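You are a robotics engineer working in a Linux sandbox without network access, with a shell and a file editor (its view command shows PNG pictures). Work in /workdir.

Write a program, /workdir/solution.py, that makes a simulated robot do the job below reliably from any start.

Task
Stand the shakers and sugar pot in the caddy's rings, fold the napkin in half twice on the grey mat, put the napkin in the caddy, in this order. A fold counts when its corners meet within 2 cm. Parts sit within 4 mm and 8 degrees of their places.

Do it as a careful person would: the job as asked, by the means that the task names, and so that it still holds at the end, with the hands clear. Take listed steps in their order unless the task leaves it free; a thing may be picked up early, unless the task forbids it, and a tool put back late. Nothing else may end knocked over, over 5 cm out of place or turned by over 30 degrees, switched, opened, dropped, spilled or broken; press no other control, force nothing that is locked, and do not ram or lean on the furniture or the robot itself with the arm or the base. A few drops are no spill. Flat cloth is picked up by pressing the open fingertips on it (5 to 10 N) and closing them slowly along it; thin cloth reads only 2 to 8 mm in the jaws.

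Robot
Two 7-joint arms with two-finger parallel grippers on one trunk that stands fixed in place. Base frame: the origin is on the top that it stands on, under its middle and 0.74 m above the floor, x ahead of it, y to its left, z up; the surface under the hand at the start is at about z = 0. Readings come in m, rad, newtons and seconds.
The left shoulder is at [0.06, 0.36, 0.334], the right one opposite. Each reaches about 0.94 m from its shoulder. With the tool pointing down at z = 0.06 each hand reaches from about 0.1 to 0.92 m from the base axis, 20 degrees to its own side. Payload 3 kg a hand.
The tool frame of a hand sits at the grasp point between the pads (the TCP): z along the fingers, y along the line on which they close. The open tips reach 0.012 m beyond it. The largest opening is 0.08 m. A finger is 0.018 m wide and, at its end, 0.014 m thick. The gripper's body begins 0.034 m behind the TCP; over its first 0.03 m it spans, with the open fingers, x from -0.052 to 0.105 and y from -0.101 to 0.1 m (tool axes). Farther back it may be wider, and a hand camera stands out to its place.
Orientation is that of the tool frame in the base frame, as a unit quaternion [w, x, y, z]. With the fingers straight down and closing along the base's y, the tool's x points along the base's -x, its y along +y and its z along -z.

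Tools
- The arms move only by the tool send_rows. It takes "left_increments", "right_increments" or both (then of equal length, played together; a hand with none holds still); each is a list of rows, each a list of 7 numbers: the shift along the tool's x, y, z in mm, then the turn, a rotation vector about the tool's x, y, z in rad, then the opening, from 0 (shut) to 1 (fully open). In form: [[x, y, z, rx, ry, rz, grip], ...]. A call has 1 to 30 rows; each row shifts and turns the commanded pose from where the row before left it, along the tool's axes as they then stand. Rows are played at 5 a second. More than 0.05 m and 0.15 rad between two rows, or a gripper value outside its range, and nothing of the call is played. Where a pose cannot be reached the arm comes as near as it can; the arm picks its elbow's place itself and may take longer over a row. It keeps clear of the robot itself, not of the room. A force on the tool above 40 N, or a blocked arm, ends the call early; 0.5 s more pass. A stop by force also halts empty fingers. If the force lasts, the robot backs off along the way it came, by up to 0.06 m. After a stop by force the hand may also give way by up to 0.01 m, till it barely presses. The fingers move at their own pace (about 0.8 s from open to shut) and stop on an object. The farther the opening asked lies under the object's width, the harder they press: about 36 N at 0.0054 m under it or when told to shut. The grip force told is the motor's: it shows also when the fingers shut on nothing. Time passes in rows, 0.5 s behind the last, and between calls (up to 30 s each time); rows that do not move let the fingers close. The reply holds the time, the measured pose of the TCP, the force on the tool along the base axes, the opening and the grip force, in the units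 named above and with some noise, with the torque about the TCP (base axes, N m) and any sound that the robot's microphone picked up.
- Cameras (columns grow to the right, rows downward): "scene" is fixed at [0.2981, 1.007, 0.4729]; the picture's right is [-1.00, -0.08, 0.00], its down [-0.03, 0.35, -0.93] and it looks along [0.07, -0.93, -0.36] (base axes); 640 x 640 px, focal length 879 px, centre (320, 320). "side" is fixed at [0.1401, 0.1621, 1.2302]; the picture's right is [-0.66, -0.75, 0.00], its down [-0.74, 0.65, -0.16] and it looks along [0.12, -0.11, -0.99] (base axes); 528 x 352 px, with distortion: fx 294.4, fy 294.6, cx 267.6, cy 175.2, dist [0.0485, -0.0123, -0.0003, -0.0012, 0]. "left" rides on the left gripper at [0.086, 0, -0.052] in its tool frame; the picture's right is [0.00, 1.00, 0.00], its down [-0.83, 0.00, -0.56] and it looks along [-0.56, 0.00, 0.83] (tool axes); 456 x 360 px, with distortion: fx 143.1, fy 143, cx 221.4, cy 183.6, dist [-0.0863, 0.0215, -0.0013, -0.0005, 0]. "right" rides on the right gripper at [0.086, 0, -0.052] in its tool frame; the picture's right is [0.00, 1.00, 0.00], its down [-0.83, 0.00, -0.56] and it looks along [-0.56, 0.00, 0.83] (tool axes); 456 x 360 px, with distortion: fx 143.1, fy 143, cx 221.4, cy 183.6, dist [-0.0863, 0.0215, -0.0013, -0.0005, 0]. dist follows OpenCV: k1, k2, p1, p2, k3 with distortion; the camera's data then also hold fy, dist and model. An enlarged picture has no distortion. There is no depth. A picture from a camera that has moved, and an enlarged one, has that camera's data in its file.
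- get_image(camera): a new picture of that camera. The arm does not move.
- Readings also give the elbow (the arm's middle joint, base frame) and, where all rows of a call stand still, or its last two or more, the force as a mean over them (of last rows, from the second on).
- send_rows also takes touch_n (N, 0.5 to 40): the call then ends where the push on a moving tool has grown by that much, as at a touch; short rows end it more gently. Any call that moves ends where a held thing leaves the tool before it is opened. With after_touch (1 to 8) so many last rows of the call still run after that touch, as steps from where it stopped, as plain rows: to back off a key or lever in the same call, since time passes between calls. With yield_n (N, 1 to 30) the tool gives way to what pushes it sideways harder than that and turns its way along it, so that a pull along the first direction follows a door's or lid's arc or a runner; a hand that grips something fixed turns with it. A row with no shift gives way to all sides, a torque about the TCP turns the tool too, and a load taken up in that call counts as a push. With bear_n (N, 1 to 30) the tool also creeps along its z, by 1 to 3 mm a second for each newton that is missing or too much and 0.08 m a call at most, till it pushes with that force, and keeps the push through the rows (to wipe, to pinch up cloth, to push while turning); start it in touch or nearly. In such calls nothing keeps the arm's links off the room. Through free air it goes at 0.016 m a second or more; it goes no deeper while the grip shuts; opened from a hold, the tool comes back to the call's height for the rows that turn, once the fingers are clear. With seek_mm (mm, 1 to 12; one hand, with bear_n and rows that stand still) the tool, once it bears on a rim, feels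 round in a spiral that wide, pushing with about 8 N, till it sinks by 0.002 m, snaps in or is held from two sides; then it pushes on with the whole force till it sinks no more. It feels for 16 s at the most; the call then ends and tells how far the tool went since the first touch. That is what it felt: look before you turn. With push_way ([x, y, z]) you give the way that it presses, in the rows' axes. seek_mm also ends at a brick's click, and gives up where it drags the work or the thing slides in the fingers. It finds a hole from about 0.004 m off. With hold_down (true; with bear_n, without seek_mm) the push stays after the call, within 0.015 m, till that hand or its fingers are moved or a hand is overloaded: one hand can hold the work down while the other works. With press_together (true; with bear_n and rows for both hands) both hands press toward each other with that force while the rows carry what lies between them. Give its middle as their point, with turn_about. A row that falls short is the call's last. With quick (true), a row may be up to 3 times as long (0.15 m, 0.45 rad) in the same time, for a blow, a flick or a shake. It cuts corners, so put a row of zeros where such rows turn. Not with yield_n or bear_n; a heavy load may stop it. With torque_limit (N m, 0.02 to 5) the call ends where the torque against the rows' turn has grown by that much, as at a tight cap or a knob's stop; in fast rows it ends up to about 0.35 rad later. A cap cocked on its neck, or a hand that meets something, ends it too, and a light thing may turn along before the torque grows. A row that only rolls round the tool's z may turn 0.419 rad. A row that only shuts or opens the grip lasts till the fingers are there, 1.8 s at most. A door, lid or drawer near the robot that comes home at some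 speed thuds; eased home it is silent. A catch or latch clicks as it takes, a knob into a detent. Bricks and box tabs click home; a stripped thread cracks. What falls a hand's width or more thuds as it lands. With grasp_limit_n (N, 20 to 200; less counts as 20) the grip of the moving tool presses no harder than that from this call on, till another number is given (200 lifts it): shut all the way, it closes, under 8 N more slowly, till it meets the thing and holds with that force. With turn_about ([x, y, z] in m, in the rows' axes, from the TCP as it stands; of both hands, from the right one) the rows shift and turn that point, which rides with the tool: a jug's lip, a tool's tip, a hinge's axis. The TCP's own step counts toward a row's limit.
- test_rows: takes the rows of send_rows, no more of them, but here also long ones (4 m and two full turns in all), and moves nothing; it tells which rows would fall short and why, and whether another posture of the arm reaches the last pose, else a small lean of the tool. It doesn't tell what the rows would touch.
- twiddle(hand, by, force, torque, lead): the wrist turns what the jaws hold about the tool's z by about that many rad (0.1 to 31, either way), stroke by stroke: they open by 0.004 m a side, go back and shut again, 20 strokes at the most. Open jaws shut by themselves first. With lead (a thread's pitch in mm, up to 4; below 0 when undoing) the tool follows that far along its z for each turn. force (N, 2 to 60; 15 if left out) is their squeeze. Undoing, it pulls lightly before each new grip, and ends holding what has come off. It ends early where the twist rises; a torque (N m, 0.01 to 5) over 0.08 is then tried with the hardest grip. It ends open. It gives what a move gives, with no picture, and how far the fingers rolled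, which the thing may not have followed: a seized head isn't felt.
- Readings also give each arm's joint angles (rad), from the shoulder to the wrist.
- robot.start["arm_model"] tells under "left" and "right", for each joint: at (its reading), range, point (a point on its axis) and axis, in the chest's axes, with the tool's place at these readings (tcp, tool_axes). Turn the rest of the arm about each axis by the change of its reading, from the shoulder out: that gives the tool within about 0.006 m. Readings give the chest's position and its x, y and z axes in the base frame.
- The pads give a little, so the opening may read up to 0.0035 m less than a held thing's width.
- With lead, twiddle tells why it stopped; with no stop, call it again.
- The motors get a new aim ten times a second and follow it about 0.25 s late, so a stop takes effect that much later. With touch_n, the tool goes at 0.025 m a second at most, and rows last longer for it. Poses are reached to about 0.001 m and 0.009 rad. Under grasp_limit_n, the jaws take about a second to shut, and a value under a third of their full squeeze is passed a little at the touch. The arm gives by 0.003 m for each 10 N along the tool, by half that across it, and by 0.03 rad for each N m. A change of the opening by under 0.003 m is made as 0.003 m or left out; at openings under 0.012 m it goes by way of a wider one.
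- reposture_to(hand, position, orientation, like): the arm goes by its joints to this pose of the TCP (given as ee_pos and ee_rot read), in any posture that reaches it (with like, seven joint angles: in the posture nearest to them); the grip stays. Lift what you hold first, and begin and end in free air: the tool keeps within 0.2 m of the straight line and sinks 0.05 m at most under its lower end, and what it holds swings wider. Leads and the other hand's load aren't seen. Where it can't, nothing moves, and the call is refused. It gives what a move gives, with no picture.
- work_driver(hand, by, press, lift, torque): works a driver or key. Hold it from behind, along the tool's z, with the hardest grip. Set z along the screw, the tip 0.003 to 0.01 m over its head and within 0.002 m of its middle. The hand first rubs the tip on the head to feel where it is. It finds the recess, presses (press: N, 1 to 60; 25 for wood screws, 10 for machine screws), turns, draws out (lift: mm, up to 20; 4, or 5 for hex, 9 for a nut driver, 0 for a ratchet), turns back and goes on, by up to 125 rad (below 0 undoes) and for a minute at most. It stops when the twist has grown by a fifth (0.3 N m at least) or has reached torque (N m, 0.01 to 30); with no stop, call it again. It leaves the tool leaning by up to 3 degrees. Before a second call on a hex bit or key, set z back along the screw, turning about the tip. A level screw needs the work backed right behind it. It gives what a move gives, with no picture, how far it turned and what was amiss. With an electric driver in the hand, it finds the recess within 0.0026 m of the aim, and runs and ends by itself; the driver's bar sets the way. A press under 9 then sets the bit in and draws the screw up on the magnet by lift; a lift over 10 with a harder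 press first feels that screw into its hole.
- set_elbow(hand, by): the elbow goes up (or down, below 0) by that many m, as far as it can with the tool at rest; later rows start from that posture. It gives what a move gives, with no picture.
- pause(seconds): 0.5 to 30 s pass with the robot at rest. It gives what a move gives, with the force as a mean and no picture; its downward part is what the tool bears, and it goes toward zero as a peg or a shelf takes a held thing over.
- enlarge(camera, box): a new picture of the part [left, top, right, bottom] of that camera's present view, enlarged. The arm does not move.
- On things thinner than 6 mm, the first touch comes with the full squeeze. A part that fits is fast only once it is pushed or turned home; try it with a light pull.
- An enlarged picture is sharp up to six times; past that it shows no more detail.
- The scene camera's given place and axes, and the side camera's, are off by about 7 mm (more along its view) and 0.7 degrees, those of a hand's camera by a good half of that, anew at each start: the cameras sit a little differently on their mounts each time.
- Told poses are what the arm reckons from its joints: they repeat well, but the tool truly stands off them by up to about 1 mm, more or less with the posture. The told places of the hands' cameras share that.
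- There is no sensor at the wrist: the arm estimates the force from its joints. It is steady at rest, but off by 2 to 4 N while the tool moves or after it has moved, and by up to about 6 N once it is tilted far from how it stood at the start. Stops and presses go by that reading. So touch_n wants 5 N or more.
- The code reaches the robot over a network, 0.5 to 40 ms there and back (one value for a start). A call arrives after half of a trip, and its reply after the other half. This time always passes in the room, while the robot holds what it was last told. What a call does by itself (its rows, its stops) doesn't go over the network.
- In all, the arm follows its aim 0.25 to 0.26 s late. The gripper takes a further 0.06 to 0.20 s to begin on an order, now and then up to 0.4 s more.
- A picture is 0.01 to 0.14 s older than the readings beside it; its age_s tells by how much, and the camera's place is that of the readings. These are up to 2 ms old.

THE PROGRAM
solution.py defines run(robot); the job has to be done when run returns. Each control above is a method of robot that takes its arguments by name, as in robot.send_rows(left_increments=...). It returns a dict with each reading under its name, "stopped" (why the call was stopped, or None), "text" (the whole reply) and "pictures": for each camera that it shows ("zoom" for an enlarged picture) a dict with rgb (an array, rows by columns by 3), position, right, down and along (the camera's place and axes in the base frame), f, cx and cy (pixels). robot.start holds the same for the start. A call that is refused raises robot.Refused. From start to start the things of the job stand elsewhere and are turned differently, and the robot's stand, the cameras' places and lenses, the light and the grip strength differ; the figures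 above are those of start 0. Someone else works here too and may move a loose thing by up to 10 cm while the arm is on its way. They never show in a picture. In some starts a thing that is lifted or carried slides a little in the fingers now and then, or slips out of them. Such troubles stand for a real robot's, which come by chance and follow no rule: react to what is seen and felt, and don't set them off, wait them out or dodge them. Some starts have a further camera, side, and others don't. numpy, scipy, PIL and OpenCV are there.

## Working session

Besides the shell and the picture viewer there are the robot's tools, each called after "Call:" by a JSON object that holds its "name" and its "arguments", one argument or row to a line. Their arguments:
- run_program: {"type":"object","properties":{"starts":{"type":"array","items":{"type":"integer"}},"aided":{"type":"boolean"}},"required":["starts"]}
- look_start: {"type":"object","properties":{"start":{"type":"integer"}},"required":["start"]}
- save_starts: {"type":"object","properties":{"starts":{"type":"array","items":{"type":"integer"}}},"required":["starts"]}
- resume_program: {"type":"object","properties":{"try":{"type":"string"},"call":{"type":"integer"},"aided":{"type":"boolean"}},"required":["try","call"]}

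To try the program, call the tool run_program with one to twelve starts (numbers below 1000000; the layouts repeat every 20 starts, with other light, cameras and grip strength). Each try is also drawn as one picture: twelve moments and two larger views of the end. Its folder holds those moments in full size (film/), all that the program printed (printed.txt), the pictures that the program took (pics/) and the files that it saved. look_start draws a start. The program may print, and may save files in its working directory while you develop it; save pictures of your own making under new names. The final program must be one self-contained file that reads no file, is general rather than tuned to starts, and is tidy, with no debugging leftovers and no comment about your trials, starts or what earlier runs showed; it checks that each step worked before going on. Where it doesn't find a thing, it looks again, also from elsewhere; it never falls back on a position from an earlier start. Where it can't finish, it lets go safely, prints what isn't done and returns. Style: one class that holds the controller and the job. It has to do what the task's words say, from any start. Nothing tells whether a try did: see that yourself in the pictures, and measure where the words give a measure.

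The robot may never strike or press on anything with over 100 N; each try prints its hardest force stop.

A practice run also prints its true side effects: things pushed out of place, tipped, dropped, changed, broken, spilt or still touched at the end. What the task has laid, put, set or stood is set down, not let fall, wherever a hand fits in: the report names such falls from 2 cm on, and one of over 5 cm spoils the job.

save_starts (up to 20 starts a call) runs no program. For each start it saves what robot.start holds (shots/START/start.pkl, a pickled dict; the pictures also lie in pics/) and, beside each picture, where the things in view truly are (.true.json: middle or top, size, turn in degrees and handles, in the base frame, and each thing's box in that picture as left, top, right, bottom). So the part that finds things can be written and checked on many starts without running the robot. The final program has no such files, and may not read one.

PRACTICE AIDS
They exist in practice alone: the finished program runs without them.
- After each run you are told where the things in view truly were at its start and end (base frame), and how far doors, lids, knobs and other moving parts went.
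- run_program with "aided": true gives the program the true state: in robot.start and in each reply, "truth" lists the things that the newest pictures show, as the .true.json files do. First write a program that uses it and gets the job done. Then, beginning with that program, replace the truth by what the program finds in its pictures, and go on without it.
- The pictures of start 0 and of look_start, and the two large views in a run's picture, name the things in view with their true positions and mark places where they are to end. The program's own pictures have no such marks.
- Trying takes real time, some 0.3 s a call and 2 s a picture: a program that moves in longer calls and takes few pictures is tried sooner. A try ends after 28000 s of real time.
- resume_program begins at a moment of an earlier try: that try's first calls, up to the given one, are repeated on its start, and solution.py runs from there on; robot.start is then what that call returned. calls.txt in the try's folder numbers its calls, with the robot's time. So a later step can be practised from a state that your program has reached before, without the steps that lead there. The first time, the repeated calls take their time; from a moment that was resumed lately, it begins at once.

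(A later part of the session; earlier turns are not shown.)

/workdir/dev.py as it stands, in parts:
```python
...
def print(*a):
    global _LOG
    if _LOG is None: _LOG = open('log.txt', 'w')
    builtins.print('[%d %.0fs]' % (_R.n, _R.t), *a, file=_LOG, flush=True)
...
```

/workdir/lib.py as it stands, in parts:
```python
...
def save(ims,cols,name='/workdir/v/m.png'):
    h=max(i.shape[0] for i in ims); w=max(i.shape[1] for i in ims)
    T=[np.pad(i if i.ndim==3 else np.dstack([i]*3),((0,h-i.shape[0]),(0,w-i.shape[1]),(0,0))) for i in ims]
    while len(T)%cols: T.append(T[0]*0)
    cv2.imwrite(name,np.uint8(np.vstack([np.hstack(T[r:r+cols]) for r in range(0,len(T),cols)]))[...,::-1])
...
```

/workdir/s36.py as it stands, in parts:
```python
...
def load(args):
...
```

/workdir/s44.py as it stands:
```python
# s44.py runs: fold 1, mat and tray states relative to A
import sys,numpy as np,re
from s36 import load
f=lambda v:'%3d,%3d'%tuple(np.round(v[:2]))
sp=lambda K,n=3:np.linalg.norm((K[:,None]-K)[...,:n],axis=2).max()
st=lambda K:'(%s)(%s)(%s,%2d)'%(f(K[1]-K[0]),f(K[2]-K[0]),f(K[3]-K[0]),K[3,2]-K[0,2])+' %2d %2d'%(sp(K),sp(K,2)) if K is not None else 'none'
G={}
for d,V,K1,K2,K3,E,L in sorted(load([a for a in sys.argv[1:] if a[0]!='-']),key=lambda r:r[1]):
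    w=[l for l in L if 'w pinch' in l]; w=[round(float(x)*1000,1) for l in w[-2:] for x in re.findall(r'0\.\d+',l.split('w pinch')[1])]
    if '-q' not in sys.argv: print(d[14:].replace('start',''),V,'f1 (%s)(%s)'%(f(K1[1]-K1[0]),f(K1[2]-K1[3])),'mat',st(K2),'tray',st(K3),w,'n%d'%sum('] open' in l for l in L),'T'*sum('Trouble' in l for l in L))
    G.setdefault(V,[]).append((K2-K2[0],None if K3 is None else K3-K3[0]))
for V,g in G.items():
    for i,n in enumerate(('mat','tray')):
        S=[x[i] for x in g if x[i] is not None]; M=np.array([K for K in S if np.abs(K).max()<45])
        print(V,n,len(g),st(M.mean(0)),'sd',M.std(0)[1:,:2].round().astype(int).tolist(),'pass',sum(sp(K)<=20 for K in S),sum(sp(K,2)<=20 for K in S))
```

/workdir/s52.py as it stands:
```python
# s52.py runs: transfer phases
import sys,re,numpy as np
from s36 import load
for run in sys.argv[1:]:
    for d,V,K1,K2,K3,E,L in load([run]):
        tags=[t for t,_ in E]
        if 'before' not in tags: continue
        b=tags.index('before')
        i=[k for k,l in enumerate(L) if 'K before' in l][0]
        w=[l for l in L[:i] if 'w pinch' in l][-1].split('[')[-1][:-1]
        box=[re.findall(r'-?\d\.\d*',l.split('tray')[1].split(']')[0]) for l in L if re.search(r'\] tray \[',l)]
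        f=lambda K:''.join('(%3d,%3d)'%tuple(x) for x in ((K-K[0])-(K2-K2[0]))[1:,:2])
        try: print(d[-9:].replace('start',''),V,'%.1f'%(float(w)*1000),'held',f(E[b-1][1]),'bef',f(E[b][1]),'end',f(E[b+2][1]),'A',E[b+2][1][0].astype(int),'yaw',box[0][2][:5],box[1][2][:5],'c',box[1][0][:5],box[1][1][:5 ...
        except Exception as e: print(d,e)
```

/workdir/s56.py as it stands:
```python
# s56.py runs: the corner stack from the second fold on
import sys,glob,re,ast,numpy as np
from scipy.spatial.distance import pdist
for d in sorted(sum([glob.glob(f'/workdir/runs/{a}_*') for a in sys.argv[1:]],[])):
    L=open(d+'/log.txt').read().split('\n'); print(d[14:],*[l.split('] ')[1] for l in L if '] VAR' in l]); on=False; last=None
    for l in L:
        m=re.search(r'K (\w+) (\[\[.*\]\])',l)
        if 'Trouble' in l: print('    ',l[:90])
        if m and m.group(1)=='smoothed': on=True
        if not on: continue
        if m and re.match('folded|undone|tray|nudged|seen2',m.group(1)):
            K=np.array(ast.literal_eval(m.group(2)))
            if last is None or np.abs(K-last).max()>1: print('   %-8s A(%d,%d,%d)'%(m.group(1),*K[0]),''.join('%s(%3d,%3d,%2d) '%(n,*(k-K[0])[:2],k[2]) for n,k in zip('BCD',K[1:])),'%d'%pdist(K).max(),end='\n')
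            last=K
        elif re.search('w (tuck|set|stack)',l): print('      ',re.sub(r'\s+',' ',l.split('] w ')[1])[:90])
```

Call:
{"name": "run_program", "arguments": {
  "starts": [347,348,349,350,351,352,354,355,356,357,358,393],
  "aided": true
}}

```text
start 347: the program ran to its end; ended at 330 s after 149 calls; force stops 0; side effects: none; picture: runs/158_start347/film.png
truly, at the start (base frame, m): shaker middle [0.125, 0.198, 0.037], turned 65.0 degrees; shaker middle [0.417, 0.291, 0.037], turned 123.0 degrees; sugar pot middle [0.284, 0.267, 0.037], turned 100.0 degrees; napkin middle [0.276, 0.108, 0.014], its own corners [[0.219, 0.187, 0.001], [0.19, 0.031, 0.001], [0.351, 0.022, 0.001], [0.353, 0.205, 0.001]], 30% lying open; grey mat top [0.4, -0.285, 0.0], turned 90.0 degrees; caddy top [0.575, 0.125, 0.005], turned 90.0 degrees; caddy middle [0.544, 0.125, 0.013], turned 90.0 degrees
truly, at the end (base frame, m): shaker middle [0.125, 0.198, 0.037], turned 65.0 degrees; shaker middle [0.417, 0.291, 0.037], turned 123.0 degrees; sugar pot middle [0.284, 0.267, 0.037], turned 100.0 degrees; napkin middle [0.584, 0.129, 0.012], its own corners [[0.553, 0.018, 0.016], [0.538, 0.035, 0.006], [0.517, 0.034, 0.008], [0.529, 0.024, 0.006]], 26% lying open; grey mat top [0.4, -0.285, 0.0], turned 90.0 degrees; caddy top [0.575, 0.125, 0.005], turned 90.0 degrees; caddy middle [0.544, 0.125, 0.013], turned 90.0 degrees
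EXC RuntimeError: the napkin is in the caddy, but its corners seem 4.1 cm apart

start 348: the program ran to its end; ended at 318 s after 145 calls; force stops 0; side effects: none; picture: runs/158_start348/film.png
truly, at the start (base frame, m): shaker middle [0.129, 0.158, 0.037], turned 82.0 degrees; shaker middle [0.293, 0.255, 0.037], turned 126.0 degrees; sugar pot middle [0.411, 0.356, 0.037], turned 107.0 degrees; napkin middle [0.276, 0.108, 0.014], its own corners [[0.219, 0.187, 0.001], [0.19, 0.031, 0.001], [0.351, 0.022, 0.001], [0.353, 0.205, 0.001]], 30% lying open; grey mat top [0.4, -0.285, 0.0], turned 90.0 degrees; caddy top [0.575, 0.125, 0.005], turned 90.0 degrees; caddy middle [0.544, 0.125, 0.013], turned 90.0 degrees
truly, at the end (base frame, m): shaker middle [0.129, 0.158, 0.037], turned 82.0 degrees; shaker middle [0.293, 0.255, 0.037], turned 126.0 degrees; sugar pot middle [0.411, 0.356, 0.037], turned 107.0 degrees; napkin middle [0.586, 0.137, 0.01], its own corners [[0.537, 0.037, 0.009], [0.534, 0.045, 0.007], [0.517, 0.039, 0.013], [0.528, 0.043, 0.013]], 26% lying open; grey mat top [0.4, -0.285, 0.0], turned 90.0 degrees; caddy top [0.575, 0.125, 0.005], turned 90.0 degrees; caddy middle [0.544, 0.125, 0.013], turned 90.0 degrees
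EXC RuntimeError: the napkin is in the caddy, but its corners seem 2.1 cm apart

start 349: the program ran to its end; ended at 281 s after 134 calls; force stops 0; side effects: none; picture: runs/158_start349/film.png
truly, at the start (base frame, m): shaker middle [0.17, 0.244, 0.037], turned 77.0 degrees; shaker middle [0.234, 0.257, 0.037], turned 87.0 degrees; sugar pot middle [0.266, 0.326, 0.037], turned 115.0 degrees; napkin middle [0.276, 0.108, 0.014], its own corners [[0.219, 0.187, 0.001], [0.19, 0.031, 0.001], [0.351, 0.022, 0.001], [0.353, 0.205, 0.001]], 30% lying open; grey mat top [0.4, -0.285, 0.0], turned 90.0 degrees; caddy top [0.575, 0.125, 0.005], turned 90.0 degrees; caddy middle [0.544, 0.125, 0.013], turned 90.0 degrees
truly, at the end (base frame, m): shaker middle [0.17, 0.244, 0.037], turned 77.0 degrees; shaker middle [0.234, 0.257, 0.037], turned 87.0 degrees; sugar pot middle [0.266, 0.326, 0.037], turned 115.0 degrees; napkin middle [0.582, 0.144, 0.012], its own corners [[0.532, 0.051, 0.006], [0.523, 0.057, 0.006], [0.505, 0.049, 0.006], [0.517, 0.054, 0.011]], 26% lying open; grey mat top [0.4, -0.285, 0.0], turned 90.0 degrees; caddy top [0.575, 0.125, 0.005], turned 90.0 degrees; caddy middle [0.544, 0.125, 0.013], turned 90.0 degrees

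start 350: the program ran to its end; ended at 274 s after 133 calls; force stops 0; side effects: none; picture: runs/158_start350/film.png
truly, at the start (base frame, m): shaker middle [0.123, 0.161, 0.037], turned 78.0 degrees; shaker middle [0.362, 0.247, 0.037], turned 99.0 degrees; sugar pot middle [0.377, 0.341, 0.037], turned 104.0 degrees; napkin middle [0.276, 0.108, 0.014], its own corners [[0.219, 0.187, 0.001], [0.19, 0.031, 0.001], [0.351, 0.022, 0.001], [0.353, 0.205, 0.001]], 30% lying open; grey mat top [0.4, -0.285, 0.0], turned 90.0 degrees; caddy top [0.575, 0.125, 0.005], turned 90.0 degrees; caddy middle [0.544, 0.125, 0.013], turned 90.0 degrees
truly, at the end (base frame, m): shaker middle [0.123, 0.161, 0.037], turned 78.0 degrees; shaker middle [0.362, 0.247, 0.037], turned 99.0 degrees; sugar pot middle [0.377, 0.341, 0.037], turned 104.0 degrees; napkin middle [0.58, 0.139, 0.011], its own corners [[0.525, 0.039, 0.01], [0.523, 0.048, 0.008], [0.514, 0.061, 0.007], [0.525, 0.04, 0.012]], 25% lying open; grey mat top [0.4, -0.285, 0.0], turned 90.0 degrees; caddy top [0.575, 0.125, 0.005], turned 90.0 degrees; caddy middle [0.544, 0.125, 0.013], turned 90.0 degrees

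start 351: the program ran to its end; ended at 319 s after 145 calls; force stops 0; side effects: none; picture: runs/158_start351/film.png
truly, at the start (base frame, m): shaker middle [0.244, 0.311, 0.037], turned 69.0 degrees; shaker middle [0.311, 0.247, 0.037], turned 105.0 degrees; sugar pot middle [0.321, 0.332, 0.037], turned 118.0 degrees; napkin middle [0.276, 0.108, 0.014], its own corners [[0.219, 0.187, 0.001], [0.19, 0.031, 0.001], [0.351, 0.022, 0.001], [0.353, 0.205, 0.001]], 30% lying open; grey mat top [0.4, -0.285, 0.0], turned 90.0 degrees; caddy top [0.575, 0.125, 0.005], turned 90.0 degrees; caddy middle [0.544, 0.125, 0.013], turned 90.0 degrees
truly, at the end (base frame, m): shaker middle [0.244, 0.311, 0.037], turned 69.0 degrees; shaker middle [0.311, 0.247, 0.037], turned 105.0 degrees; sugar pot middle [0.321, 0.332, 0.037], turned 118.0 degrees; napkin middle [0.585, 0.137, 0.012], its own corners [[0.531, 0.035, 0.006], [0.522, 0.054, 0.006], [0.516, 0.04, 0.007], [0.525, 0.044, 0.017]], 25% lying open; grey mat top [0.4, -0.285, 0.0], turned 90.0 degrees; caddy top [0.575, 0.125, 0.005], turned 90.0 degrees; caddy middle [0.544, 0.125, 0.013], turned 90.0 degrees

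start 352: the program ran to its end; ended at 294 s after 137 calls; force stops 0; side effects: none; picture: runs/158_start352/film.png
truly, at the start (base frame, m): shaker middle [0.131, 0.253, 0.037], turned 100.0 degrees; shaker middle [0.294, 0.264, 0.037], turned 99.0 degrees; sugar pot middle [0.385, 0.342, 0.037], turned 108.0 degrees; napkin middle [0.276, 0.108, 0.014], its own corners [[0.219, 0.187, 0.001], [0.19, 0.031, 0.001], [0.351, 0.022, 0.001], [0.353, 0.205, 0.001]], 30% lying open; grey mat top [0.4, -0.285, 0.0], turned 90.0 degrees; caddy top [0.575, 0.125, 0.005], turned 90.0 degrees; caddy middle [0.544, 0.125, 0.013], turned 90.0 degrees
truly, at the end (base frame, m): shaker middle [0.131, 0.253, 0.037], turned 100.0 degrees; shaker middle [0.294, 0.264, 0.037], turned 99.0 degrees; sugar pot middle [0.385, 0.342, 0.037], turned 108.0 degrees; napkin middle [0.587, 0.144, 0.011], its own corners [[0.532, 0.041, 0.009], [0.534, 0.048, 0.009], [0.521, 0.05, 0.016], [0.534, 0.048, 0.016]], 25% lying open; grey mat top [0.4, -0.285, 0.0], turned 90.0 degrees; caddy top [0.575, 0.125, 0.005], turned 90.0 degrees; caddy middle [0.544, 0.125, 0.013], turned 90.0 degrees

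start 354: the program ran to its end; ended at 275 s after 133 calls; force stops 0; side effects: none; picture: runs/158_start354/film.png
truly, at the start (base frame, m): shaker middle [0.303, 0.297, 0.037], turned 129.0 degrees; shaker middle [0.454, 0.289, 0.037], turned 73.0 degrees; sugar pot middle [0.379, 0.351, 0.037], turned 103.0 degrees; napkin middle [0.276, 0.108, 0.014], its own corners [[0.219, 0.187, 0.001], [0.19, 0.031, 0.001], [0.351, 0.022, 0.001], [0.353, 0.205, 0.001]], 30% lying open; grey mat top [0.4, -0.285, 0.0], turned 90.0 degrees; caddy top [0.575, 0.125, 0.005], turned 90.0 degrees; caddy middle [0.544, 0.125, 0.013], turned 90.0 degrees
truly, at the end (base frame, m): shaker middle [0.303, 0.297, 0.037], turned 129.0 degrees; shaker middle [0.454, 0.289, 0.037], turned 73.0 degrees; sugar pot middle [0.379, 0.351, 0.037], turned 103.0 degrees; napkin middle [0.58, 0.139, 0.011], its own corners [[0.521, 0.043, 0.008], [0.516, 0.051, 0.007], [0.507, 0.047, 0.007], [0.516, 0.05, 0.015]], 25% lying open; grey mat top [0.4, -0.285, 0.0], turned 90.0 degrees; caddy top [0.575, 0.125, 0.005], turned 90.0 degrees; caddy middle [0.544, 0.125, 0.013], turned 90.0 degrees

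start 355: the program ran to its end; ended at 276 s after 132 calls; force stops 0; side effects: none; picture: runs/158_start355/film.png
truly, at the start (base frame, m): shaker middle [0.272, 0.299, 0.037], turned 95.0 degrees; shaker middle [0.355, 0.269, 0.037], turned 105.0 degrees; sugar pot middle [0.363, 0.353, 0.037], turned 104.0 degrees; napkin middle [0.276, 0.108, 0.014], its own corners [[0.219, 0.187, 0.001], [0.19, 0.031, 0.001], [0.351, 0.022, 0.001], [0.353, 0.205, 0.001]], 30% lying open; grey mat top [0.4, -0.285, 0.0], turned 90.0 degrees; caddy top [0.575, 0.125, 0.005], turned 90.0 degrees; caddy middle [0.544, 0.125, 0.013], turned 90.0 degrees
truly, at the end (base frame, m): shaker middle [0.272, 0.299, 0.037], turned 95.0 degrees; shaker middle [0.355, 0.269, 0.037], turned 105.0 degrees; sugar pot middle [0.363, 0.353, 0.037], turned 104.0 degrees; napkin middle [0.584, 0.128, 0.01], its own corners [[0.533, 0.035, 0.006], [0.524, 0.038, 0.006], [0.517, 0.029, 0.006], [0.526, 0.038, 0.017]], 26% lying open; grey mat top [0.4, -0.285, 0.0], turned 90.0 degrees; caddy top [0.575, 0.125, 0.005], turned 90.0 degrees; caddy middle [0.544, 0.125, 0.013], turned 90.0 degrees

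start 356: the program ran to its end; ended at 276 s after 133 calls; force stops 0; side effects: none; picture: runs/158_start356/film.png
truly, at the start (base frame, m): shaker middle [0.283, 0.231, 0.037], turned 97.0 degrees; shaker middle [0.336, 0.282, 0.037], turned 86.0 degrees; sugar pot middle [0.381, 0.357, 0.037], turned 58.0 degrees; napkin middle [0.276, 0.108, 0.014], its own corners [[0.219, 0.187, 0.001], [0.19, 0.031, 0.001], [0.351, 0.022, 0.001], [0.353, 0.205, 0.001]], 30% lying open; grey mat top [0.4, -0.285, 0.0], turned 90.0 degrees; caddy top [0.575, 0.125, 0.005], turned 90.0 degrees; caddy middle [0.544, 0.125, 0.013], turned 90.0 degrees
truly, at the end (base frame, m): shaker middle [0.283, 0.231, 0.037], turned 97.0 degrees; shaker middle [0.336, 0.282, 0.037], turned 86.0 degrees; sugar pot middle [0.381, 0.357, 0.037], turned 58.0 degrees; napkin middle [0.582, 0.131, 0.012], its own corners [[0.527, 0.033, 0.007], [0.523, 0.036, 0.007], [0.512, 0.036, 0.015], [0.525, 0.041, 0.017]], 25% lying open; grey mat top [0.4, -0.285, 0.0], turned 90.0 degrees; caddy top [0.575, 0.125, 0.005], turned 90.0 degrees; caddy middle [0.544, 0.125, 0.013], turned 90.0 degrees

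start 357: the program ran to its end; ended at 291 s after 136 calls; force stops 0; side effects: none; picture: runs/158_start357/film.png
truly, at the start (base frame, m): shaker middle [0.285, 0.312, 0.037], turned 127.0 degrees; shaker middle [0.307, 0.252, 0.037], turned 102.0 degrees; sugar pot middle [0.408, 0.34, 0.037], turned 72.0 degrees; napkin middle [0.276, 0.108, 0.014], its own corners [[0.219, 0.187, 0.001], [0.19, 0.031, 0.001], [0.351, 0.022, 0.001], [0.353, 0.205, 0.001]], 30% lying open; grey mat top [0.4, -0.285, 0.0], turned 90.0 degrees; caddy top [0.575, 0.125, 0.005], turned 90.0 degrees; caddy middle [0.544, 0.125, 0.013], turned 90.0 degrees
truly, at the end (base frame, m): shaker middle [0.285, 0.312, 0.037], turned 127.0 degrees; shaker middle [0.307, 0.252, 0.037], turned 102.0 degrees; sugar pot middle [0.408, 0.34, 0.037], turned 72.0 degrees; napkin middle [0.586, 0.146, 0.012], its own corners [[0.533, 0.048, 0.006], [0.53, 0.057, 0.007], [0.523, 0.046, 0.01], [0.535, 0.051, 0.013]], 24% lying open; grey mat top [0.4, -0.285, 0.0], turned 90.0 degrees; caddy top [0.575, 0.125, 0.005], turned 90.0 degrees; caddy middle [0.544, 0.125, 0.013], turned 90.0 degrees

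start 358: the program ran to its end; ended at 343 s after 152 calls; force stops 0; side effects: none; picture: runs/158_start358/film.png
truly, at the start (base frame, m): shaker middle [0.084, 0.174, 0.037], turned 84.0 degrees; shaker middle [0.333, 0.239, 0.037], turned 96.0 degrees; sugar pot middle [0.33, 0.323, 0.037], turned 101.0 degrees; napkin middle [0.276, 0.108, 0.014], its own corners [[0.219, 0.187, 0.001], [0.19, 0.031, 0.001], [0.351, 0.022, 0.001], [0.353, 0.205, 0.001]], 30% lying open; grey mat top [0.4, -0.285, 0.0], turned 90.0 degrees; caddy top [0.575, 0.125, 0.005], turned 90.0 degrees; caddy middle [0.544, 0.125, 0.013], turned 90.0 degrees
truly, at the end (base frame, m): shaker middle [0.084, 0.174, 0.037], turned 84.0 degrees; shaker middle [0.333, 0.239, 0.037], turned 96.0 degrees; sugar pot middle [0.33, 0.323, 0.037], turned 101.0 degrees; napkin middle [0.574, 0.13, 0.011], its own corners [[0.537, 0.022, 0.013], [0.521, 0.047, 0.006], [0.494, 0.038, 0.009], [0.504, 0.033, 0.006]], 27% lying open; grey mat top [0.4, -0.285, 0.0], turned 90.0 degrees; caddy top [0.575, 0.125, 0.005], turned 90.0 degrees; caddy middle [0.544, 0.125, 0.013], turned 90.0 degrees

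start 393: the program ran to its end; ended at 295 s after 138 calls; force stops 0; side effects: none; picture: runs/158_start393/film.png
truly, at the start (base frame, m): shaker middle [0.132, 0.218, 0.037], turned 95.0 degrees; shaker middle [0.311, 0.205, 0.037], turned 75.0 degrees; sugar pot middle [0.24, 0.234, 0.037], turned 127.0 degrees; napkin middle [0.226, 0.058, 0.014], its own corners [[0.169, 0.137, 0.001], [0.14, -0.019, 0.001], [0.301, -0.028, 0.001], [0.303, 0.155, 0.001]], 30% lying open; grey mat top [0.35, -0.335, 0.0], turned 90.0 degrees; caddy top [0.525, 0.075, 0.005], turned 90.0 degrees; caddy middle [0.494, 0.075, 0.013], turned 90.0 degrees
truly, at the end (base frame, m): shaker middle [0.132, 0.218, 0.037], turned 95.0 degrees; shaker middle [0.311, 0.205, 0.037], turned 75.0 degrees; sugar pot middle [0.24, 0.234, 0.037], turned 127.0 degrees; napkin middle [0.536, 0.081, 0.012], its own corners [[0.492, -0.033, 0.007], [0.48, -0.002, 0.006], [0.481, -0.019, 0.009], [0.491, -0.03, 0.008]], 25% lying open; grey mat top [0.35, -0.335, 0.0], turned 90.0 degrees; caddy top [0.525, 0.075, 0.005], turned 90.0 degrees; caddy middle [0.494, 0.075, 0.013], turned 90.0 degrees
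```

```bash
cd /workdir; python3 s44.py 158; python3 s52.py 158; python3 s61.py 158; python3 s56.py 158 | grep -v stack
```

```text
158_347 0 f1 (  3,  5)(  0, -7) mat (  3,  7)(  2,  0)( 18,  1,11) 21 18 tray (-15, 17)(-36, 16)(-24,  6,-10) 40 39 [4.0, 3.2, 2.3] n32 
158_348 0 f1 (  5,  4)(  1, -5) mat (  4,  8)(-12,  4)(  7,  1, 7) 19 19 tray ( -3,  8)(-20,  2)( -9,  6, 4) 20 20 [10.6, 3.4, 4.2] n31 
158_349 0 f1 (  4,  5)(  1, -5) mat (  4,  7)( -5,  0)( 10,  2, 6) 15 15 tray ( -9,  6)(-27, -2)(-15,  3, 5) 27 27 [9.0, 3.4, 4.0] n28 
158_350 0 f1 (  3,  4)(  2, -5) mat (  3,  7)(  3, 23)( 15,  2, 3) 24 24 tray ( -2,  9)(-11, 22)(  0,  1, 2) 24 24 [3.6, 3.0, 3.3] n28 
158_351 0 f1 (  1,  6)( -3, -8) mat ( -1, 11)( -4,  3)(  7, 11,15) 19 13 tray ( -9, 19)(-15,  5)( -6,  9,11) 21 21 [3.4, 4.9, 9.7] n31 
158_352 0 f1 (  5,  4)( -4, -2) mat (  5,  6)( -3,  0)( 18, -5,10) 21 21 tray (  2,  7)(-11,  9)(  2,  7, 7) 15 14 [9.9, 3.3, 3.3] n29 
158_354 0 f1 (  4,  3)(  3, -6) mat (  4,  6)( -2,  3)( 12,  8,10) 17 14 tray ( -5,  8)(-14,  4)( -5,  7, 7) 14 14 [8.5, 3.2, 3.5] n28 
158_355 0 f1 (  3,  4)(  2, -6) mat (  2,  7)( -4,  2)(  8,  8,10) 15 13 tray ( -9,  3)(-16, -6)( -7,  3,11) 17 17 [10.2, 3.3, 3.6] n28 
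158_356 0 f1 (  3,  5)( -1, -7) mat (  2,  7)(  1,  2)( 14,  6,13) 20 15 tray ( -4,  3)(-15,  3)( -2,  8,10) 17 15 [4.0, 3.6, 3.8] n28 
158_357 0 f1 (  4,  5)(  0, -5) mat (  4,  7)( -2,  2)( 16,  3, 9) 19 18 tray ( -3,  9)(-10, -2)(  2,  3, 7) 13 13 [7.8, 3.4, 3.1] n29 
158_358 0 f1 (  1,  8)(  0, -8) mat (  1,  9)(  1,  1)( 12,  4, 5) 13 12 tray (-16, 25)(-43, 16)(-33, 11,-7) 46 45 [8.4, 3.4, 2.6] n33 
158_393 0 f1 (  1, 21)( -2,  2) mat (  1, 25)(  5,  3)( 14, -1, 2) 29 29 tray (-12, 31)(-11, 14)( -1,  3, 1) 33 33 [2.5, 3.6, 3.1] n29 
0 mat 12 (  3,  9)( -2,  4)( 13,  3, 8) 15 14 sd [[2, 5], [4, 6], [4, 4]] pass 7 9
0 tray 12 ( -7, 12)(-19,  7)( -8,  6, 4) 20 20 sd [[5, 9], [10, 8], [10, 3]] pass 5 5
_347 0 2.3 held ( -1,  0)(  0,  0)(  2,  0) bef ( -1,  0)(  0,  1)(  2,  1) end (-16, 11)(-32, 25)(-32, 24) A [552  21  20] yaw 0.134 0.313 c 0.582 0.122
_348 0 4.2 held (  0,  0)(  0,  0)( 11,  1) bef (  1,  0)(  1,  2)( 11, -1) end ( -8,  1)(-15,  1)( -4,  4) A [537  36   9] yaw 0.213 0.248 c 0.582 0.138
_349 0 4.0 held (  0,  0)(  1,  0)(  3, -1) bef (  0, -1)(  1,  0)(  4, -2) end (-13, -1)(-19, -3)(-14, -2) A [532  51   6] yaw 0.122 0.142 c 0.581 0.145
_350 0 3.3 held (  0, -1)(  1, -1)(  4, -1) bef (  0,  0)(  2,  0)(  4, -1) end ( -5,  1)(-12,  2)( -5,  7) A [525  41  14] yaw 0.136 0.218 c 0.580 0.139
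_351 0 9.7 held (  1, -1)(  1, -1)(  3,  0) bef (  3,  0)(  2,  0)(  7,  0) end ( -7, 10)(-14,  9)( -4, 12) A [530  36  10] yaw 0.114 0.159 c 0.584 0.132
_352 0 3.3 held (  0, -1)(  2,  4)(  7,  4) bef (  0, -1)(  3,  5)(  5,  2) end ( -5,  1)(-13, 12)(-11, 10) A [532  41  10] yaw 0.178 0.211 c 0.588 0.144
_354 0 3.5 held (  0, -1)(  0, -1)(  3, -2) bef (  1,  0)(  1,  0)(  5, -3) end ( -9,  2)(-11,  1)( -3,  1) A [521  43   8] yaw 0.153 0.155 c 0.578 0.142
_355 0 3.6 held (  0, -1)(  1, -1)( 11,  1) bef (  1, -1)(  1,  0)( 13,  0) end (-11, -4)(-12, -8)(  1, -5) A [533  35   6] yaw 0.158 0.222 c 0.582 0.127
_356 0 3.8 held (  1, -1)(  1, -1)(  5,  1) bef (  1,  0)(  1,  0)(  6,  0) end ( -4, -1)(-13,  7)( -8, 10) A [527  33   9] yaw 0.146 0.158 c 0.583 0.129
_357 0 3.1 held (  0,  0)(  3, -3)(  3, -3) bef ( -1,  0)(  2, -3)(  2, -4) end ( -6,  1)( -5, -5)( -4, -6) A [533  48   8] yaw 0.255 0.237 c 0.587 0.148
_358 0 2.6 held (  0, -1)(  0, -1)(  5,  0) bef (  0, -1)(  0,  0)(  6, -1) end (-14, 16)(-30, 25)(-25, 26) A [536  23  15] yaw 0.081 0.172 c 0.574 0.122
_393 0 3.1 held ( -2,  1)(  0,  1)(  1,  3) bef (  4,  1)(  1,  2)(  3,  3) end ( -9,  0)(-13, 11)(-12, 16) A [489 -27  18] yaw 0.250 0.370 c 0.535 0.079
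158_358 f1 (  0, -8) z13, 8 w[8.4, 3.4] aimR[-1, -7] held C(  8,-37,16) D(  7,-28,13) | Aslide(  6, -4) laid C( 40,  7,15) D( 38, 17,10) let C(  4,  2) D( 20, 10) | end C(  1,  1) D( 12,  4) 13
158_355 f1 (  2, -6) z16, 8 w[10.2, 3.3] aimR[-3, -7] held C( 11,-31,33) D(  7,-22,17) | Aslide(  3, -6) laid C( 42,  8,21) D( 40, 19, 6) let C( -3,  3) D( 53, 22) | end C( -4,  2) D(  8,  8) 15
158_349 f1 (  1, -5) z14, 9 w[9.0, 3.4] aimR[-4, -9] held C( 11,-29,30) D(  5,-23,21) | Aslide( -1, -6) laid C( 49, 12,22) D( 44, 19,13) let C( -4,  1) D( 15,  9) | end C( -5,  0) D( 10,  2) 15
158_354 f1 (  3, -6) z13, 8 w[8.5, 3.2] aimR[-1, -5] held C( 12,-31,25) D(  6,-22,17) | Aslide(  0, -3) laid C( 47,  6,14) D( 43, 16, 9) let C( -2,  2) D( 23, 12) | end C( -2,  3) D( 12,  8) 17
158_348 f1 (  1, -5) z14, 9 w[10.6, 3.4] aimR[-4, -7] held C( 10,-28,28) D(  3,-21,22) | Aslide(  0, -4) laid C( 43, 10,17) D( 38, 17,12) let C( -8,  6) D( 15, 12) | end C(-12,  4) D(  7,  1) 19
158_357 f1 (  0, -5) z15, 9 w[7.8, 3.4] aimR[-1, -9] held C( 12,-34,23) D(  8,-28,14) | Aslide(-11, -3) laid C( 57,  5,12) D( 55, 12, 5) let C(  0,  1) D( 24, 10) | end C( -2,  2) D( 16,  3) 19
158_351 f1 ( -3, -8) z14, 8 w[3.4, 4.9] aimR[2, -10] held C(  6,-38,20) D(  8,-26,15) | Aslide(  3, -4) laid C( 38,  5,11) D( 37, 16, 4) let C(  0,  3) D( 15, 17) | end C( -4,  3) D(  7, 11) 19
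158_356 f1 ( -1, -7) z12, 7 w[4.0, 3.6] aimR[-1, -9] held C(  9,-34,20) D(  6,-25,12) | Aslide(  1, -4) laid C( 46,  5,14) D( 45, 15, 7) let C(  3,  2) D( 23, 10) | end C(  1,  2) D( 14,  6) 20
158_347 f1 (  0, -7) z15, 9 w[4.0, 3.2] aimR[0, -6] held C( 10,-33,20) D(  6,-25,13) | Aslide(-10, -2) laid C( 56,  2,11) D( 54, 11, 5) let C(  4,  1) D( 27,  8) | end C(  2,  0) D( 18,  1) 21
158_352 f1 ( -4, -2) z15,10 w[9.9, 3.3] aimR[-2, -4] held C( 13,-33,23) D( 11,-26,13) | Aslide(-10,  1) laid C( 56,  0,11) D( 56,  6, 7) let C(  0,  1) D( 25,  2) | end C( -3,  0) D( 18, -5) 21
158_350 f1 (  2, -5) z14, 7 w[3.6, 3.0] aimR[-2, -7] held C(  5, -9,32) D(  7,-27,25) | Aslide(  3, -2) laid C( 37, 26,23) D( 40, 11,15) let C(  0, 24) D( 12, 15) | end C(  3, 23) D( 15,  2) 24
158_393 f1 ( -2,  2) z11,11 w[2.5, 3.6] aimR[-2, -7] held C( 11,-37,22) D( 19,-33,22) | Aslide( -1, -4) laid C( 45,  9,13) D( 51, 10,14) let C(  5,  4) D( 17,  1) | end C(  5,  3) D( 14, -1) 29
158_start347 VAR 0
   seen2    A(409,-295,1) B(  3,  7, 2) C(  2,  0, 9) D( 18,  1,12)  21
   seen2    A(552,21,20) B(-13, 18, 7) C(-30, 25, 9) D(-14, 25, 9)  40
       set [ -7. -30.]
   tray1    A(553,19,17) B(-15, 16, 6) C(-33, 16,10) D(-18,  6, 8)  37
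       set far
   tray2    A(554,17,15) B(-16, 18, 6) C(-32, 17,10) D( -7,  7,10)  36
       set far
   tray3    A(555,16,12) B(-16, 19, 6) C(-33, 18,10) D(  5,  6,16)  40
       set [-25. -5.]
   tray4    A(554,18,16) B(-16, 17, 6) C(-36, 17, 8) D(-21,  6, 6)  40
       set [-5. -5.]
   tray5    A(553,18,16) B(-15, 17, 6) C(-36, 16, 8) D(-24,  6, 6)  40
158_start348 VAR 0
   seen2    A(418,-304,1) B(  4,  8, 2) C(-12,  4, 9) D(  7,  1, 8)  19
   seen2    A(537,36,9) B( -4,  9, 7) C(-27,  5,10) D(  3,  5,14)  30
       set far
   tray1    A(537,36,8) B( -3,  9, 7) C(-19,  3,13) D( 16,  4,14)  35
       set far
   tray2    A(538,36,9) B( -4,  9, 7) C(-20,  3,12) D( 27,  1,11)  47
       set [-35. 3.]
   tray3    A(538,36,8) B( -4,  9, 7) C(-21,  3,13) D(  1,  5,14)  22
       set [-11. -1.]
   tray4    A(537,37,9) B( -3,  8, 7) C(-20,  2,13) D( -9,  6,13)  20
158_start349 VAR 0
   seen2    A(417,-306,1) B(  4,  7, 2) C( -5,  0, 2) D( 10,  2, 7)  15
   seen2    A(532,51,6) B( -9,  6, 6) C(-24, -3, 6) D( -4,  0,12)  24
       set [-11. 2.]
   tray1    A(532,51,6) B( -9,  6, 6) C(-27, -2, 6) D(-15,  3,11)  27
158_start350 VAR 0
   seen2    A(418,-285,5) B(  3,  7, 4) C(  3, 23, 3) D( 15,  2, 8)  24
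   seen2    A(525,41,14) B( -2,  8,10) C( -9, 25, 7) D( 10,  9,16)  27
       set [-10. -10.]
   tray1    A(525,39,10) B( -2,  9, 8) C(-11, 22, 7) D(  0,  1,12)  24
158_start351 VAR 0
   seen2    A(421,-294,1) B( -1, 11, 2) C( -4,  3, 8) D(  7, 11,16)  19
   seen2    A(530,36,10) B( -8, 21, 6) C(-18, 12, 6) D(  3, 23,20)  27
       set [-11. -17.]
   tray1    A(531,35,6) B(-12, 19, 6) C(-23,  6, 6) D( -9,  8,18)  23
       set far
   tray2    A(531,35,6) B(-12, 19, 6) C(-21,  6, 6) D(  2,  6,17)  25
       set far
   tray3    A(531,35,6) B( -9, 19, 6) C(-15,  4, 7) D( 14,  3,17)  30
       set [-19. 3.]
   tray4    A(531,35,6) B( -9, 19, 6) C(-15,  5, 7) D( -6,  9,17)  21
158_start352 VAR 0
   seen2    A(408,-296,1) B(  5,  6, 2) C( -3,  0,10) D( 18, -5,11)  21
   seen2    A(532,41,10) B(  0,  7, 9) C(-16, 12,16) D(  7,  5,15)  24
       set far
   tray1    A(532,41,9) B(  3,  6, 9) C( -9,  8,16) D( 19,  2, 9)  29
       set [-19. 4.]
   tray2    A(532,41,9) B(  2,  7, 9) C(-11,  9,16) D(  2,  7,16)  15
158_start354 VAR 0
   seen2    A(425,-299,2) B(  4,  6, 2) C( -2,  3, 6) D( 12,  8,12)  17
   seen2    A(521,43,8) B( -5,  8, 7) C(-13,  4, 8) D(  9,  9,17)  24
       set [-13. -4.]
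   tray1    A(521,43,8) B( -5,  8, 7) C(-14,  4, 7) D( -5,  7,15)  14
158_start355 VAR 0
   seen2    A(419,-300,1) B(  2,  7, 2) C( -4,  2, 3) D(  8,  8,11)  15
   seen2    A(533,35,6) B( -9,  3, 6) C(-16, -6, 6) D(  9,  3,17)  28
       set [-15. -3.]
   tray1    A(533,35,6) B( -9,  3, 6) C(-16, -6, 6) D( -7,  3,17)  17
158_start356 VAR 0
   seen2    A(422,-291,1) B(  2,  7, 2) C(  1,  2, 8) D( 14,  6,14)  20
   seen2    A(527,33,9) B( -2,  6, 8) C(-12,  9,13) D(  6, 16,17)  19
       set [ -8. -10.]
   tray1    A(527,33,7) B( -4,  3, 7) C(-15,  3,15) D( -2,  8,17)  17
158_start357 VAR 0
   seen2    A(405,-300,1) B(  4,  7, 2) C( -2,  2, 2) D( 16,  3,10)  19
   seen2    A(533,48,8) B( -2,  8, 7) C( -7, -3,12) D( 12, -3, 9)  19
       set [-9. 6.]
   tray1    A(533,48,6) B( -3,  8, 7) C(-10, -2, 9) D(  6,  1,13)  16
       set [-7. 3.]
   tray2    A(533,48,6) B( -3,  9, 7) C(-10, -2,10) D(  2,  3,13)  13
158_start358 VAR 0
   seen2    A(423,-300,1) B(  1,  9, 3) C(  1,  1,10) D( 12,  4, 6)  13
   seen2    A(536,23,15) B(-13, 25, 6) C(-29, 26,10) D(-13, 30,15)  39
       set [ -8. -36.]
   tray1    A(536,23,14) B(-13, 24, 6) C(-31, 13,10) D(-15,  9,16)  33
       set far
   tray2    A(537,22,12) B(-13, 25, 6) C(-29, 14,10) D( -3,  8,16)  32
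       set far
   tray3    A(537,21,9) B(-13, 26, 7) C(-29, 15,11) D( 11,  5,17)  41
       set [-28. -5.]
   tray4    A(537,22,13) B(-15, 26, 6) C(-38, 17,11) D(-18,  7, 6)  41
       set [-11. -5.]
   tray5    A(537,22,13) B(-16, 26, 6) C(-42, 16,12) D(-27,  5,13)  44
       set [-6. 6.]
   tray6    A(537,22,13) B(-16, 25, 6) C(-43, 16, 9) D(-33, 11, 6)  46
158_start393 VAR 0
   seen2    A(402,-291,1) B(  1, 25, 3) C(  5,  3, 7) D( 14, -1, 3)  29
   seen2    A(489,-27,18) B( -8, 25, 6) C( -8, 14, 9) D(  2, 15, 9)  28
       set [ -2. -12.]
   tray1    A(491,-31,13) B(-11, 29, 6) C(-10, 18,12) D( -2, 10, 8)  31
       set [ 1. -11.]
   tray2    A(492,-33,7) B(-12, 31, 6) C(-11, 14, 9) D( -1,  3, 8)  33
```

```bash
cd /workdir; python3 s52.py 146 147 148 149 150 151 152 153 154 155 156 2>/dev/null | awk '{print}' | sort -k3,3n | cut -c1-150 | awk '$3<3.05 || $3>4.5'; grep -n "def pinch" -A32 src/80_napkin.py; head -c 600 runs/158_start347/calls.txt; ls runs/158_start347
```

```text
/workdir/runs/147_start52 list index out of range
/workdir/runs/147_start53 list index out of range
/workdir/runs/147_start54 list index out of range
/workdir/runs/147_start55 list index out of range
/workdir/runs/147_start56 list index out of range
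/workdir/runs/147_start57 list index out of range
/workdir/runs/147_start58 list index out of range
/workdir/runs/147_start59 list index out of range
/workdir/runs/147_start60 list index out of range
/workdir/runs/147_start61 list index out of range
/workdir/runs/147_start62 list index out of range
/workdir/runs/147_start63 list index out of range
/workdir/runs/156_start320 list index out of range
/workdir/runs/156_start321 list index out of range
/workdir/runs/156_start322 list index out of range
/workdir/runs/156_start323 list index out of range
/workdir/runs/156_start324 list index out of range
/workdir/runs/156_start326 list index out of range
/workdir/runs/156_start327 list index out of range
/workdir/runs/156_start328 list index out of range
/workdir/runs/156_start330 list index out of range
/workdir/runs/156_start331 list index out of range
/workdir/runs/156_start332 list index out of range
/workdir/runs/156_start334 list index out of range
0_91 0 2.5 held (  1,  1)(  1,  1)( 11,  2) bef (  0,  2)(  1,  4)( 11,  6) end ( -3,  3)( -6,  8)(  0, 15) A [523  14  27] yaw -0.04 0.125 c 0.576 0.
6_40 0 2.5 held ( -1,  0)(  1, -1)(  7, -2) bef ( -2,  2)( -1,  0)( 23,-37) end ( -6, 12)( -4, 13)(-99,-124) A [519  17   6] yaw 0.134 0.176 c 0.577 0
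_193 0 2.6 held ( -4,  2)(  2,  3)( 14,  7) bef ( -1,  2)(  2,  3)( 14,  5) end ( -9,  8)( -5, 14)( 14, 19) A [476 -19  15] yaw 0.097 0.097 c 0.475 -0
6_47 1 2.7 held (  1, -2)(  2, -1)(  2, -1) bef (  0,  1)(  0,  0)(  1,  0) end ( -1,  8)(  0, 12)( -4,  4) A [520  25   6] yaw 0.124 0.165 c 0.581 0.
9_83 0 2.7 held ( -1,  0)( -1,  0)(  0, -1) bef ( -4,  2)( -3,  4)( -3,  1) end ( -7, 15)(-12, 24)(-23, 28) A [510  32   6] yaw 0.098 0.135 c 0.568 0.
_160 0 2.7 held (  0,  0)(  1,  0)( 11,  2) bef (  1,  2)(  2,  3)( 12,  2) end ( -7, 19)( -8, 22)(  1, 22) A [525  14  14] yaw 0.082 0.084 c 0.586 0.
0_88 0 2.9 held (  0, -1)(  1, -2)(  4, -1) bef (  1, -1)(  2, -1)(  4, -2) end (  0,  4)(  0,  4)(  3,  6) A [501  34   9] yaw 0.076 0.068 c 0.574 0.
0_97 0 2.9 held ( -1,  0)(  1,  0)(  1,  0) bef (  2,  0)(  1,  2)(  2, -1) end ( -4,  6)( -7, 12)( -8,  9) A [513  33  15] yaw 0.136 0.210 c 0.570 0.
6_43 1 2.9 held ( -2, -1)( -2, -4)( 15,-31) bef ( -6,  1)(-10, -4)( 35,-66) end ( -6,  8)(-12,  9)( 22, -7) A [490  49   6] yaw 0.174 -0.00 c 0.569 0.
8_69 1 2.9 held (  1,  1)(  1,  2)(  3,  0) bef (  3,  1)(  2,  7)(  5,  1) end (  0,  2)( -8, 13)( -4,  6) A [500  40  12] yaw 0.163 0.050 c 0.57 0.1
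9_80 0 2.9 held ( -2,  1)(  0, -2)( -1, -3) bef ( -2,  4)( -2, -1)( -2, -3) end (-13, 19)(-13, 12)(-13, 12) A [508  41   6] yaw 0.094 0.029 c 0.577 0.
9_87 0 2.9 held (  0,  0)(  0,  0)(  0,  0) bef ( -2,  4)( -1,  4)( -1,  2) end (-10, 26)(-11, 27)(-17, 29) A [515  25   6] yaw 0.023 0.145 c 0.569 0.
_316 0 2.9 held (  1,  0)(  1,  1)(  3, -2) bef (  3, -1)(  4,  0)(  5, -5) end ( -1,  3)( -2,  8)(  1,  4) A [494  51  11] yaw 0.076 0.080 c 0.568 0.
6_51 1 3.0 held (  1,  0)(  3,  0)(  2,  0) bef ( -2,  1)( -1,  0)( -3, -3) end ( -1,  8)(  0, 11)( -7, 11) A [507  44   6] yaw 0.116 0.157 c 0.570 0.
9_77 0 3.0 held (  0,  1)(  1,  2)(  0, -1) bef ( -1,  4)(  2,  6)( -4, -3) end ( -9, 20)( -8, 17)(-16, 12) A [494  55   6] yaw 0.105 -0.08 c 0.569 0.
9_85 0 3.0 held ( -1,  2)(  0, -1)( -1, -2) bef ( -2,  4)( -1,  2)( -2, -3) end (-10, 18)(-11, 18)(-18, 17) A [506  39   6] yaw 0.031 0.021 c 0.571 0.
_154 0 3.0 held (  0,  0)(  1,  0)(  8,  2) bef (  2,  0)(  2,  1)(  8, -1) end (  1,  4)(  2,  1)(  9,  2) A [502  36   8] yaw 0.105 0.058 c 0.58 0.1
_166 0 3.0 held (  0,  1)(  0,  0)(  5,  0) bef (  1,  1)( -1,  0)(  4, -4) end ( -4, 10)( -4,  8)(  2,  6) A [512  36   6] yaw 0.106 0.159 c 0.579 0.
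_301 1 3.0 held (  0,  0)(  3, -2)(  5, -3) bef (  2,  0)(  3, -2)(  6, -5) end ( -1,  1)(  3, -5)(  8, -7) A [511  43   8] yaw 0.124 0.198 c 0.578 0.
9_79 0 4.8 held ( -1,  0)( -2,  0)(  0,  1) bef ( -3,  1)( -3,  5)( -2,  4) end (-10, 22)(-10, 19)(-10, 22) A [520  30   6] yaw 0.075 0.111 c 0.564 0.
_161 1 5.1 held ( -1,  1)(  1, -1)(  0,  0) bef (  1, -1)(  1,  4)(  0,  0) end ( -2,  5)( -5,  8)( -6,  3) A [508  40   6] yaw 0.079 -0.00 c 0.575 0.
_309 1 6.2 held ( -1, -1)( -7,-18)(  4,-11) bef (  2, -2)( 65,-32)( 79,-47) end (  0,  0)( 15,-13)( 18, -7) A [544 -38   9] yaw -0.12 -0.16 c 0.542 0.
6_42 0 9.2 held ( -2,  2)( -4, -1)( 14,-15) bef ( -3,  3)( -9, -2)( 24,-44) end ( -5, 12)( -8, 13)(  7,-13) A [496  40   6] yaw 0.232 0.155 c 0.549 0.
99:    def pinch(self, grips, layers=1):
100-        """Pick up the cloth from above some grips; a hand that misses it tries again farther in."""
101-        for hand in grips:
102-            self.bend_wrist(hand)
103-        for deeper in (0.0, 0.012):
104-            missing = {hand: shifted(grip, deeper)._replace(flap=grip.flap + deeper, gap=grip.gap + deeper)
105-                       for hand, grip in grips.items() if not self.holds_cloth(hand)}
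106-            if missing:
107-                self.close_on(missing, layers)
108-                grips = {**grips, **missing}
109-        self.held = list(grips)
110-        self.check_hold()
111-        return grips
112-
113-    def bend_wrist(self, hand):
114-        """Swing the elbow out if the wrist is nearly straight: like that the arm can't tell how hard it presses."""
115-        if abs(self.reading[hand + "_joint angles"][5]) < 0.3:
116-            self.reading = self.robot.set_elbow(hand=hand, by=-0.05)
117-
118-    def close_on(self, grips, layers):
119-        """Press the open fingertips down and bring the outer one slowly to the inner one."""
120-        down, left = [(1.0, z) for z in (0.04, 0.03, 0.02, 0.008, 0.003, 0.0, 0.0, 0.0)], 1.0
121-        rows = round(max(grip.gap for grip in grips.values()) / 0.0045)
122-        for _ in range(3):
123-            closing = [(part, 0.0) for part in np.linspace(left, 0, 2 + int(rows * left))[1:]]
124-            if self.attempt(self.move, {hand: [astride(grip, layers, *station) for station in down + closing]
125-                                        for hand, grip in grips.items()}, grasp_limit_n=200):
126-                break
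127-            down, left = [], min(1.0, max(self.width(hand) / grip.gap for hand, grip in grips.items()))
128-        print("press", [(self.position(hand)[2], self.reading[hand + "_ft_force"][2], self.reading[hand + "_joint angles"][5]) for hand in grips])  #D
129-        self.opening.update(dict.fromkeys(grips, 0.0))
130-        self.attempt(self.move, {hand: [(self.position(hand) + z * UP,) for z in (0.006, 0.014)] for hand in grips})
131-        print("w pinch", [self.width(hand) for hand in grips]); print("tcp", [self.position(h).tolist() for h in HANDS])  #D
1 2.1 s send_rows
2 3.7 s reposture_to
3 6.0 s send_rows
4 6.0 s enlarge
5 7.8 s send_rows
6 7.8 s enlarge
7 10.1 s send_rows
8 10.1 s enlarge
9 13.4 s send_rows
10 13.5 s enlarge
11 17.6 s send_rows
12 19.0 s reposture_to
13 22.9 s send_rows
14 23.0 s enlarge
15 26.3 s send_rows
16 26.3 s enlarge
17 30.6 s send_rows
18 35.1 s send_rows
19 35.1 s enlarge
20 35.3 s enlarge
21 37.0 s send_rows
22 37.0 s enlarge
23 37.1 s test_rows
24 39.8 s send_rows
25 41.9 s send_rows
26 47.8 s send_rows
27 49.4 s send_rows
28 51.5 s send_rows
29 51.5 s enlarge
30 51.6 s test_rows
31 51.6 s test_rows
32 56.7 scalls.txt
film
film.png
log.txt
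p004.pkl
p006.pkl
p008.pkl
p010.pkl
p014.pkl
p016.pkl
p019.pkl
p020.pkl
p022.pkl
p029.pkl
p037.pkl
p053.pkl
p057.pkl
p058.pkl
p063.pkl
p064.pkl
p081.pkl
p084.pkl
p085.pkl
p090.pkl
p105.pkl
p110.pkl
p125.pkl
p127.pkl
p131.pkl
p135.pkl
p139.pkl
p143.pkl
p147.pkl
p149.pkl
pics
printed.txt
solution.py
start.pkl
state.pkl
```

```bash
cd /workdir; python3 - <<'EOF'
import pickle,re,glob,numpy as np
from PIL import Image, ImageDraw
S=['158_start347','158_start358','157_start340','157_start339','157_start342','158_start351','157_start335','157_start337','157_start341','157_start345','158_start354','158_start355']
W=Image.new('RGB',(4*420,3*340))
for k,s in enumerate(S):
    L=open(f'runs/{s}/log.txt').read().split('\n')
    l=[l for l in L if 'aim4' in l][-1]; n=int(l[1:].split()[0])
    w=[l for l in L if 'w pinch' in l][-1].split('w pinch')[1]
    pr=[l for l in L if ' press ' in l][-1]
    print(s,l,w,pr)
    p=pickle.load(open(f'runs/{s}/p{n:03d}.pkl','rb'))
    pics=p['pictures'] if 'pictures' in p else p
    v=list(pics.values())[0] if 'rgb' not in pics else pics
    im=Image.fromarray(np.asarray(v['rgb']).astype('uint8')); im.thumbnail((420,340))
    ImageDraw.Draw(im).text((4,4),s+w,fill='white')
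    W.paste(im,((k%4)*420,(k//4)*340))
W.save('m_thin.png')
EOF
```

```text
158_start347 [110 223s] aim4 [[-2.0, -4.0], [10.0, -13.0], [11.0, 0.0], [-1.0, 1.0]]  [0.0023] [111 229s] press [(np.float64(0.0145), 7.5, 0.747)]
158_start358 [109 223s] aim4 [[-2.0, 3.0], [9.0, -10.0], [11.0, 0.0], [-2.0, 0.0]]  [0.0026] [110 228s] press [(np.float64(0.0151), 12.1, 0.737)]
157_start340 [109 228s] aim4 [[1.0, 1.0], [12.0, -11.0], [5.0, -0.0], [1.0, 2.0]]  [0.0024] [110 234s] press [(np.float64(0.0142), 7.8, 0.74)]
157_start339 [109 223s] aim4 [[2.0, 2.0], [20.0, -13.0], [12.0, 1.0], [1.0, 2.0]]  [0.0029] [110 229s] press [(np.float64(0.0146), 12.2, 0.737)]
157_start342 [111 230s] aim4 [[0.0, -2.0], [13.0, -13.0], [5.0, 0.0], [0.0, -4.0]]  [0.0031] [112 236s] press [(np.float64(0.0143), 12.2, 0.757)]
158_start351 [110 227s] aim4 [[3.0, 2.0], [16.0, -10.0], [14.0, 2.0], [4.0, 3.0]]  [0.0097] [111 232s] press [(np.float64(0.0137), 11.3, 0.735)]
157_start335 [109 224s] aim4 [[-0.0, 5.0], [13.0, -13.0], [14.0, 0.0], [-1.0, 1.0]]  [0.0033] [110 229s] press [(np.float64(0.0149), 10.0, 0.735)]
157_start337 [110 227s] aim4 [[1.0, 4.0], [16.0, -19.0], [12.0, 1.0], [-1.0, -1.0]]  [0.0034] [111 232s] press [(np.float64(0.014), 6.7, 0.735)]
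157_start341 [109 221s] aim4 [[2.0, 1.0], [10.0, -14.0], [13.0, 1.0], [-0.0, -0.0]]  [0.0039] [110 226s] press [(np.float64(0.0146), 10.3, 0.744)]
157_start345 [109 226s] aim4 [[1.0, 2.0], [10.0, -12.0], [9.0, 1.0], [0.0, 2.0]]  [0.0039] [110 231s] press [(np.float64(0.0142), 7.2, 0.752)]
158_start354 [110 223s] aim4 [[0.0, 4.0], [14.0, -10.0], [7.0, -1.0], [-1.0, 2.0]]  [0.0035] [111 229s] press [(np.float64(0.0138), 8.0, 0.742)]
158_start355 [109 224s] aim4 [[0.0, 2.0], [13.0, -15.0], [13.0, -1.0], [-2.0, -0.0]]  [0.0036] [110 229s] press [(np.float64(0.0143), 10.9, 0.733)]
```

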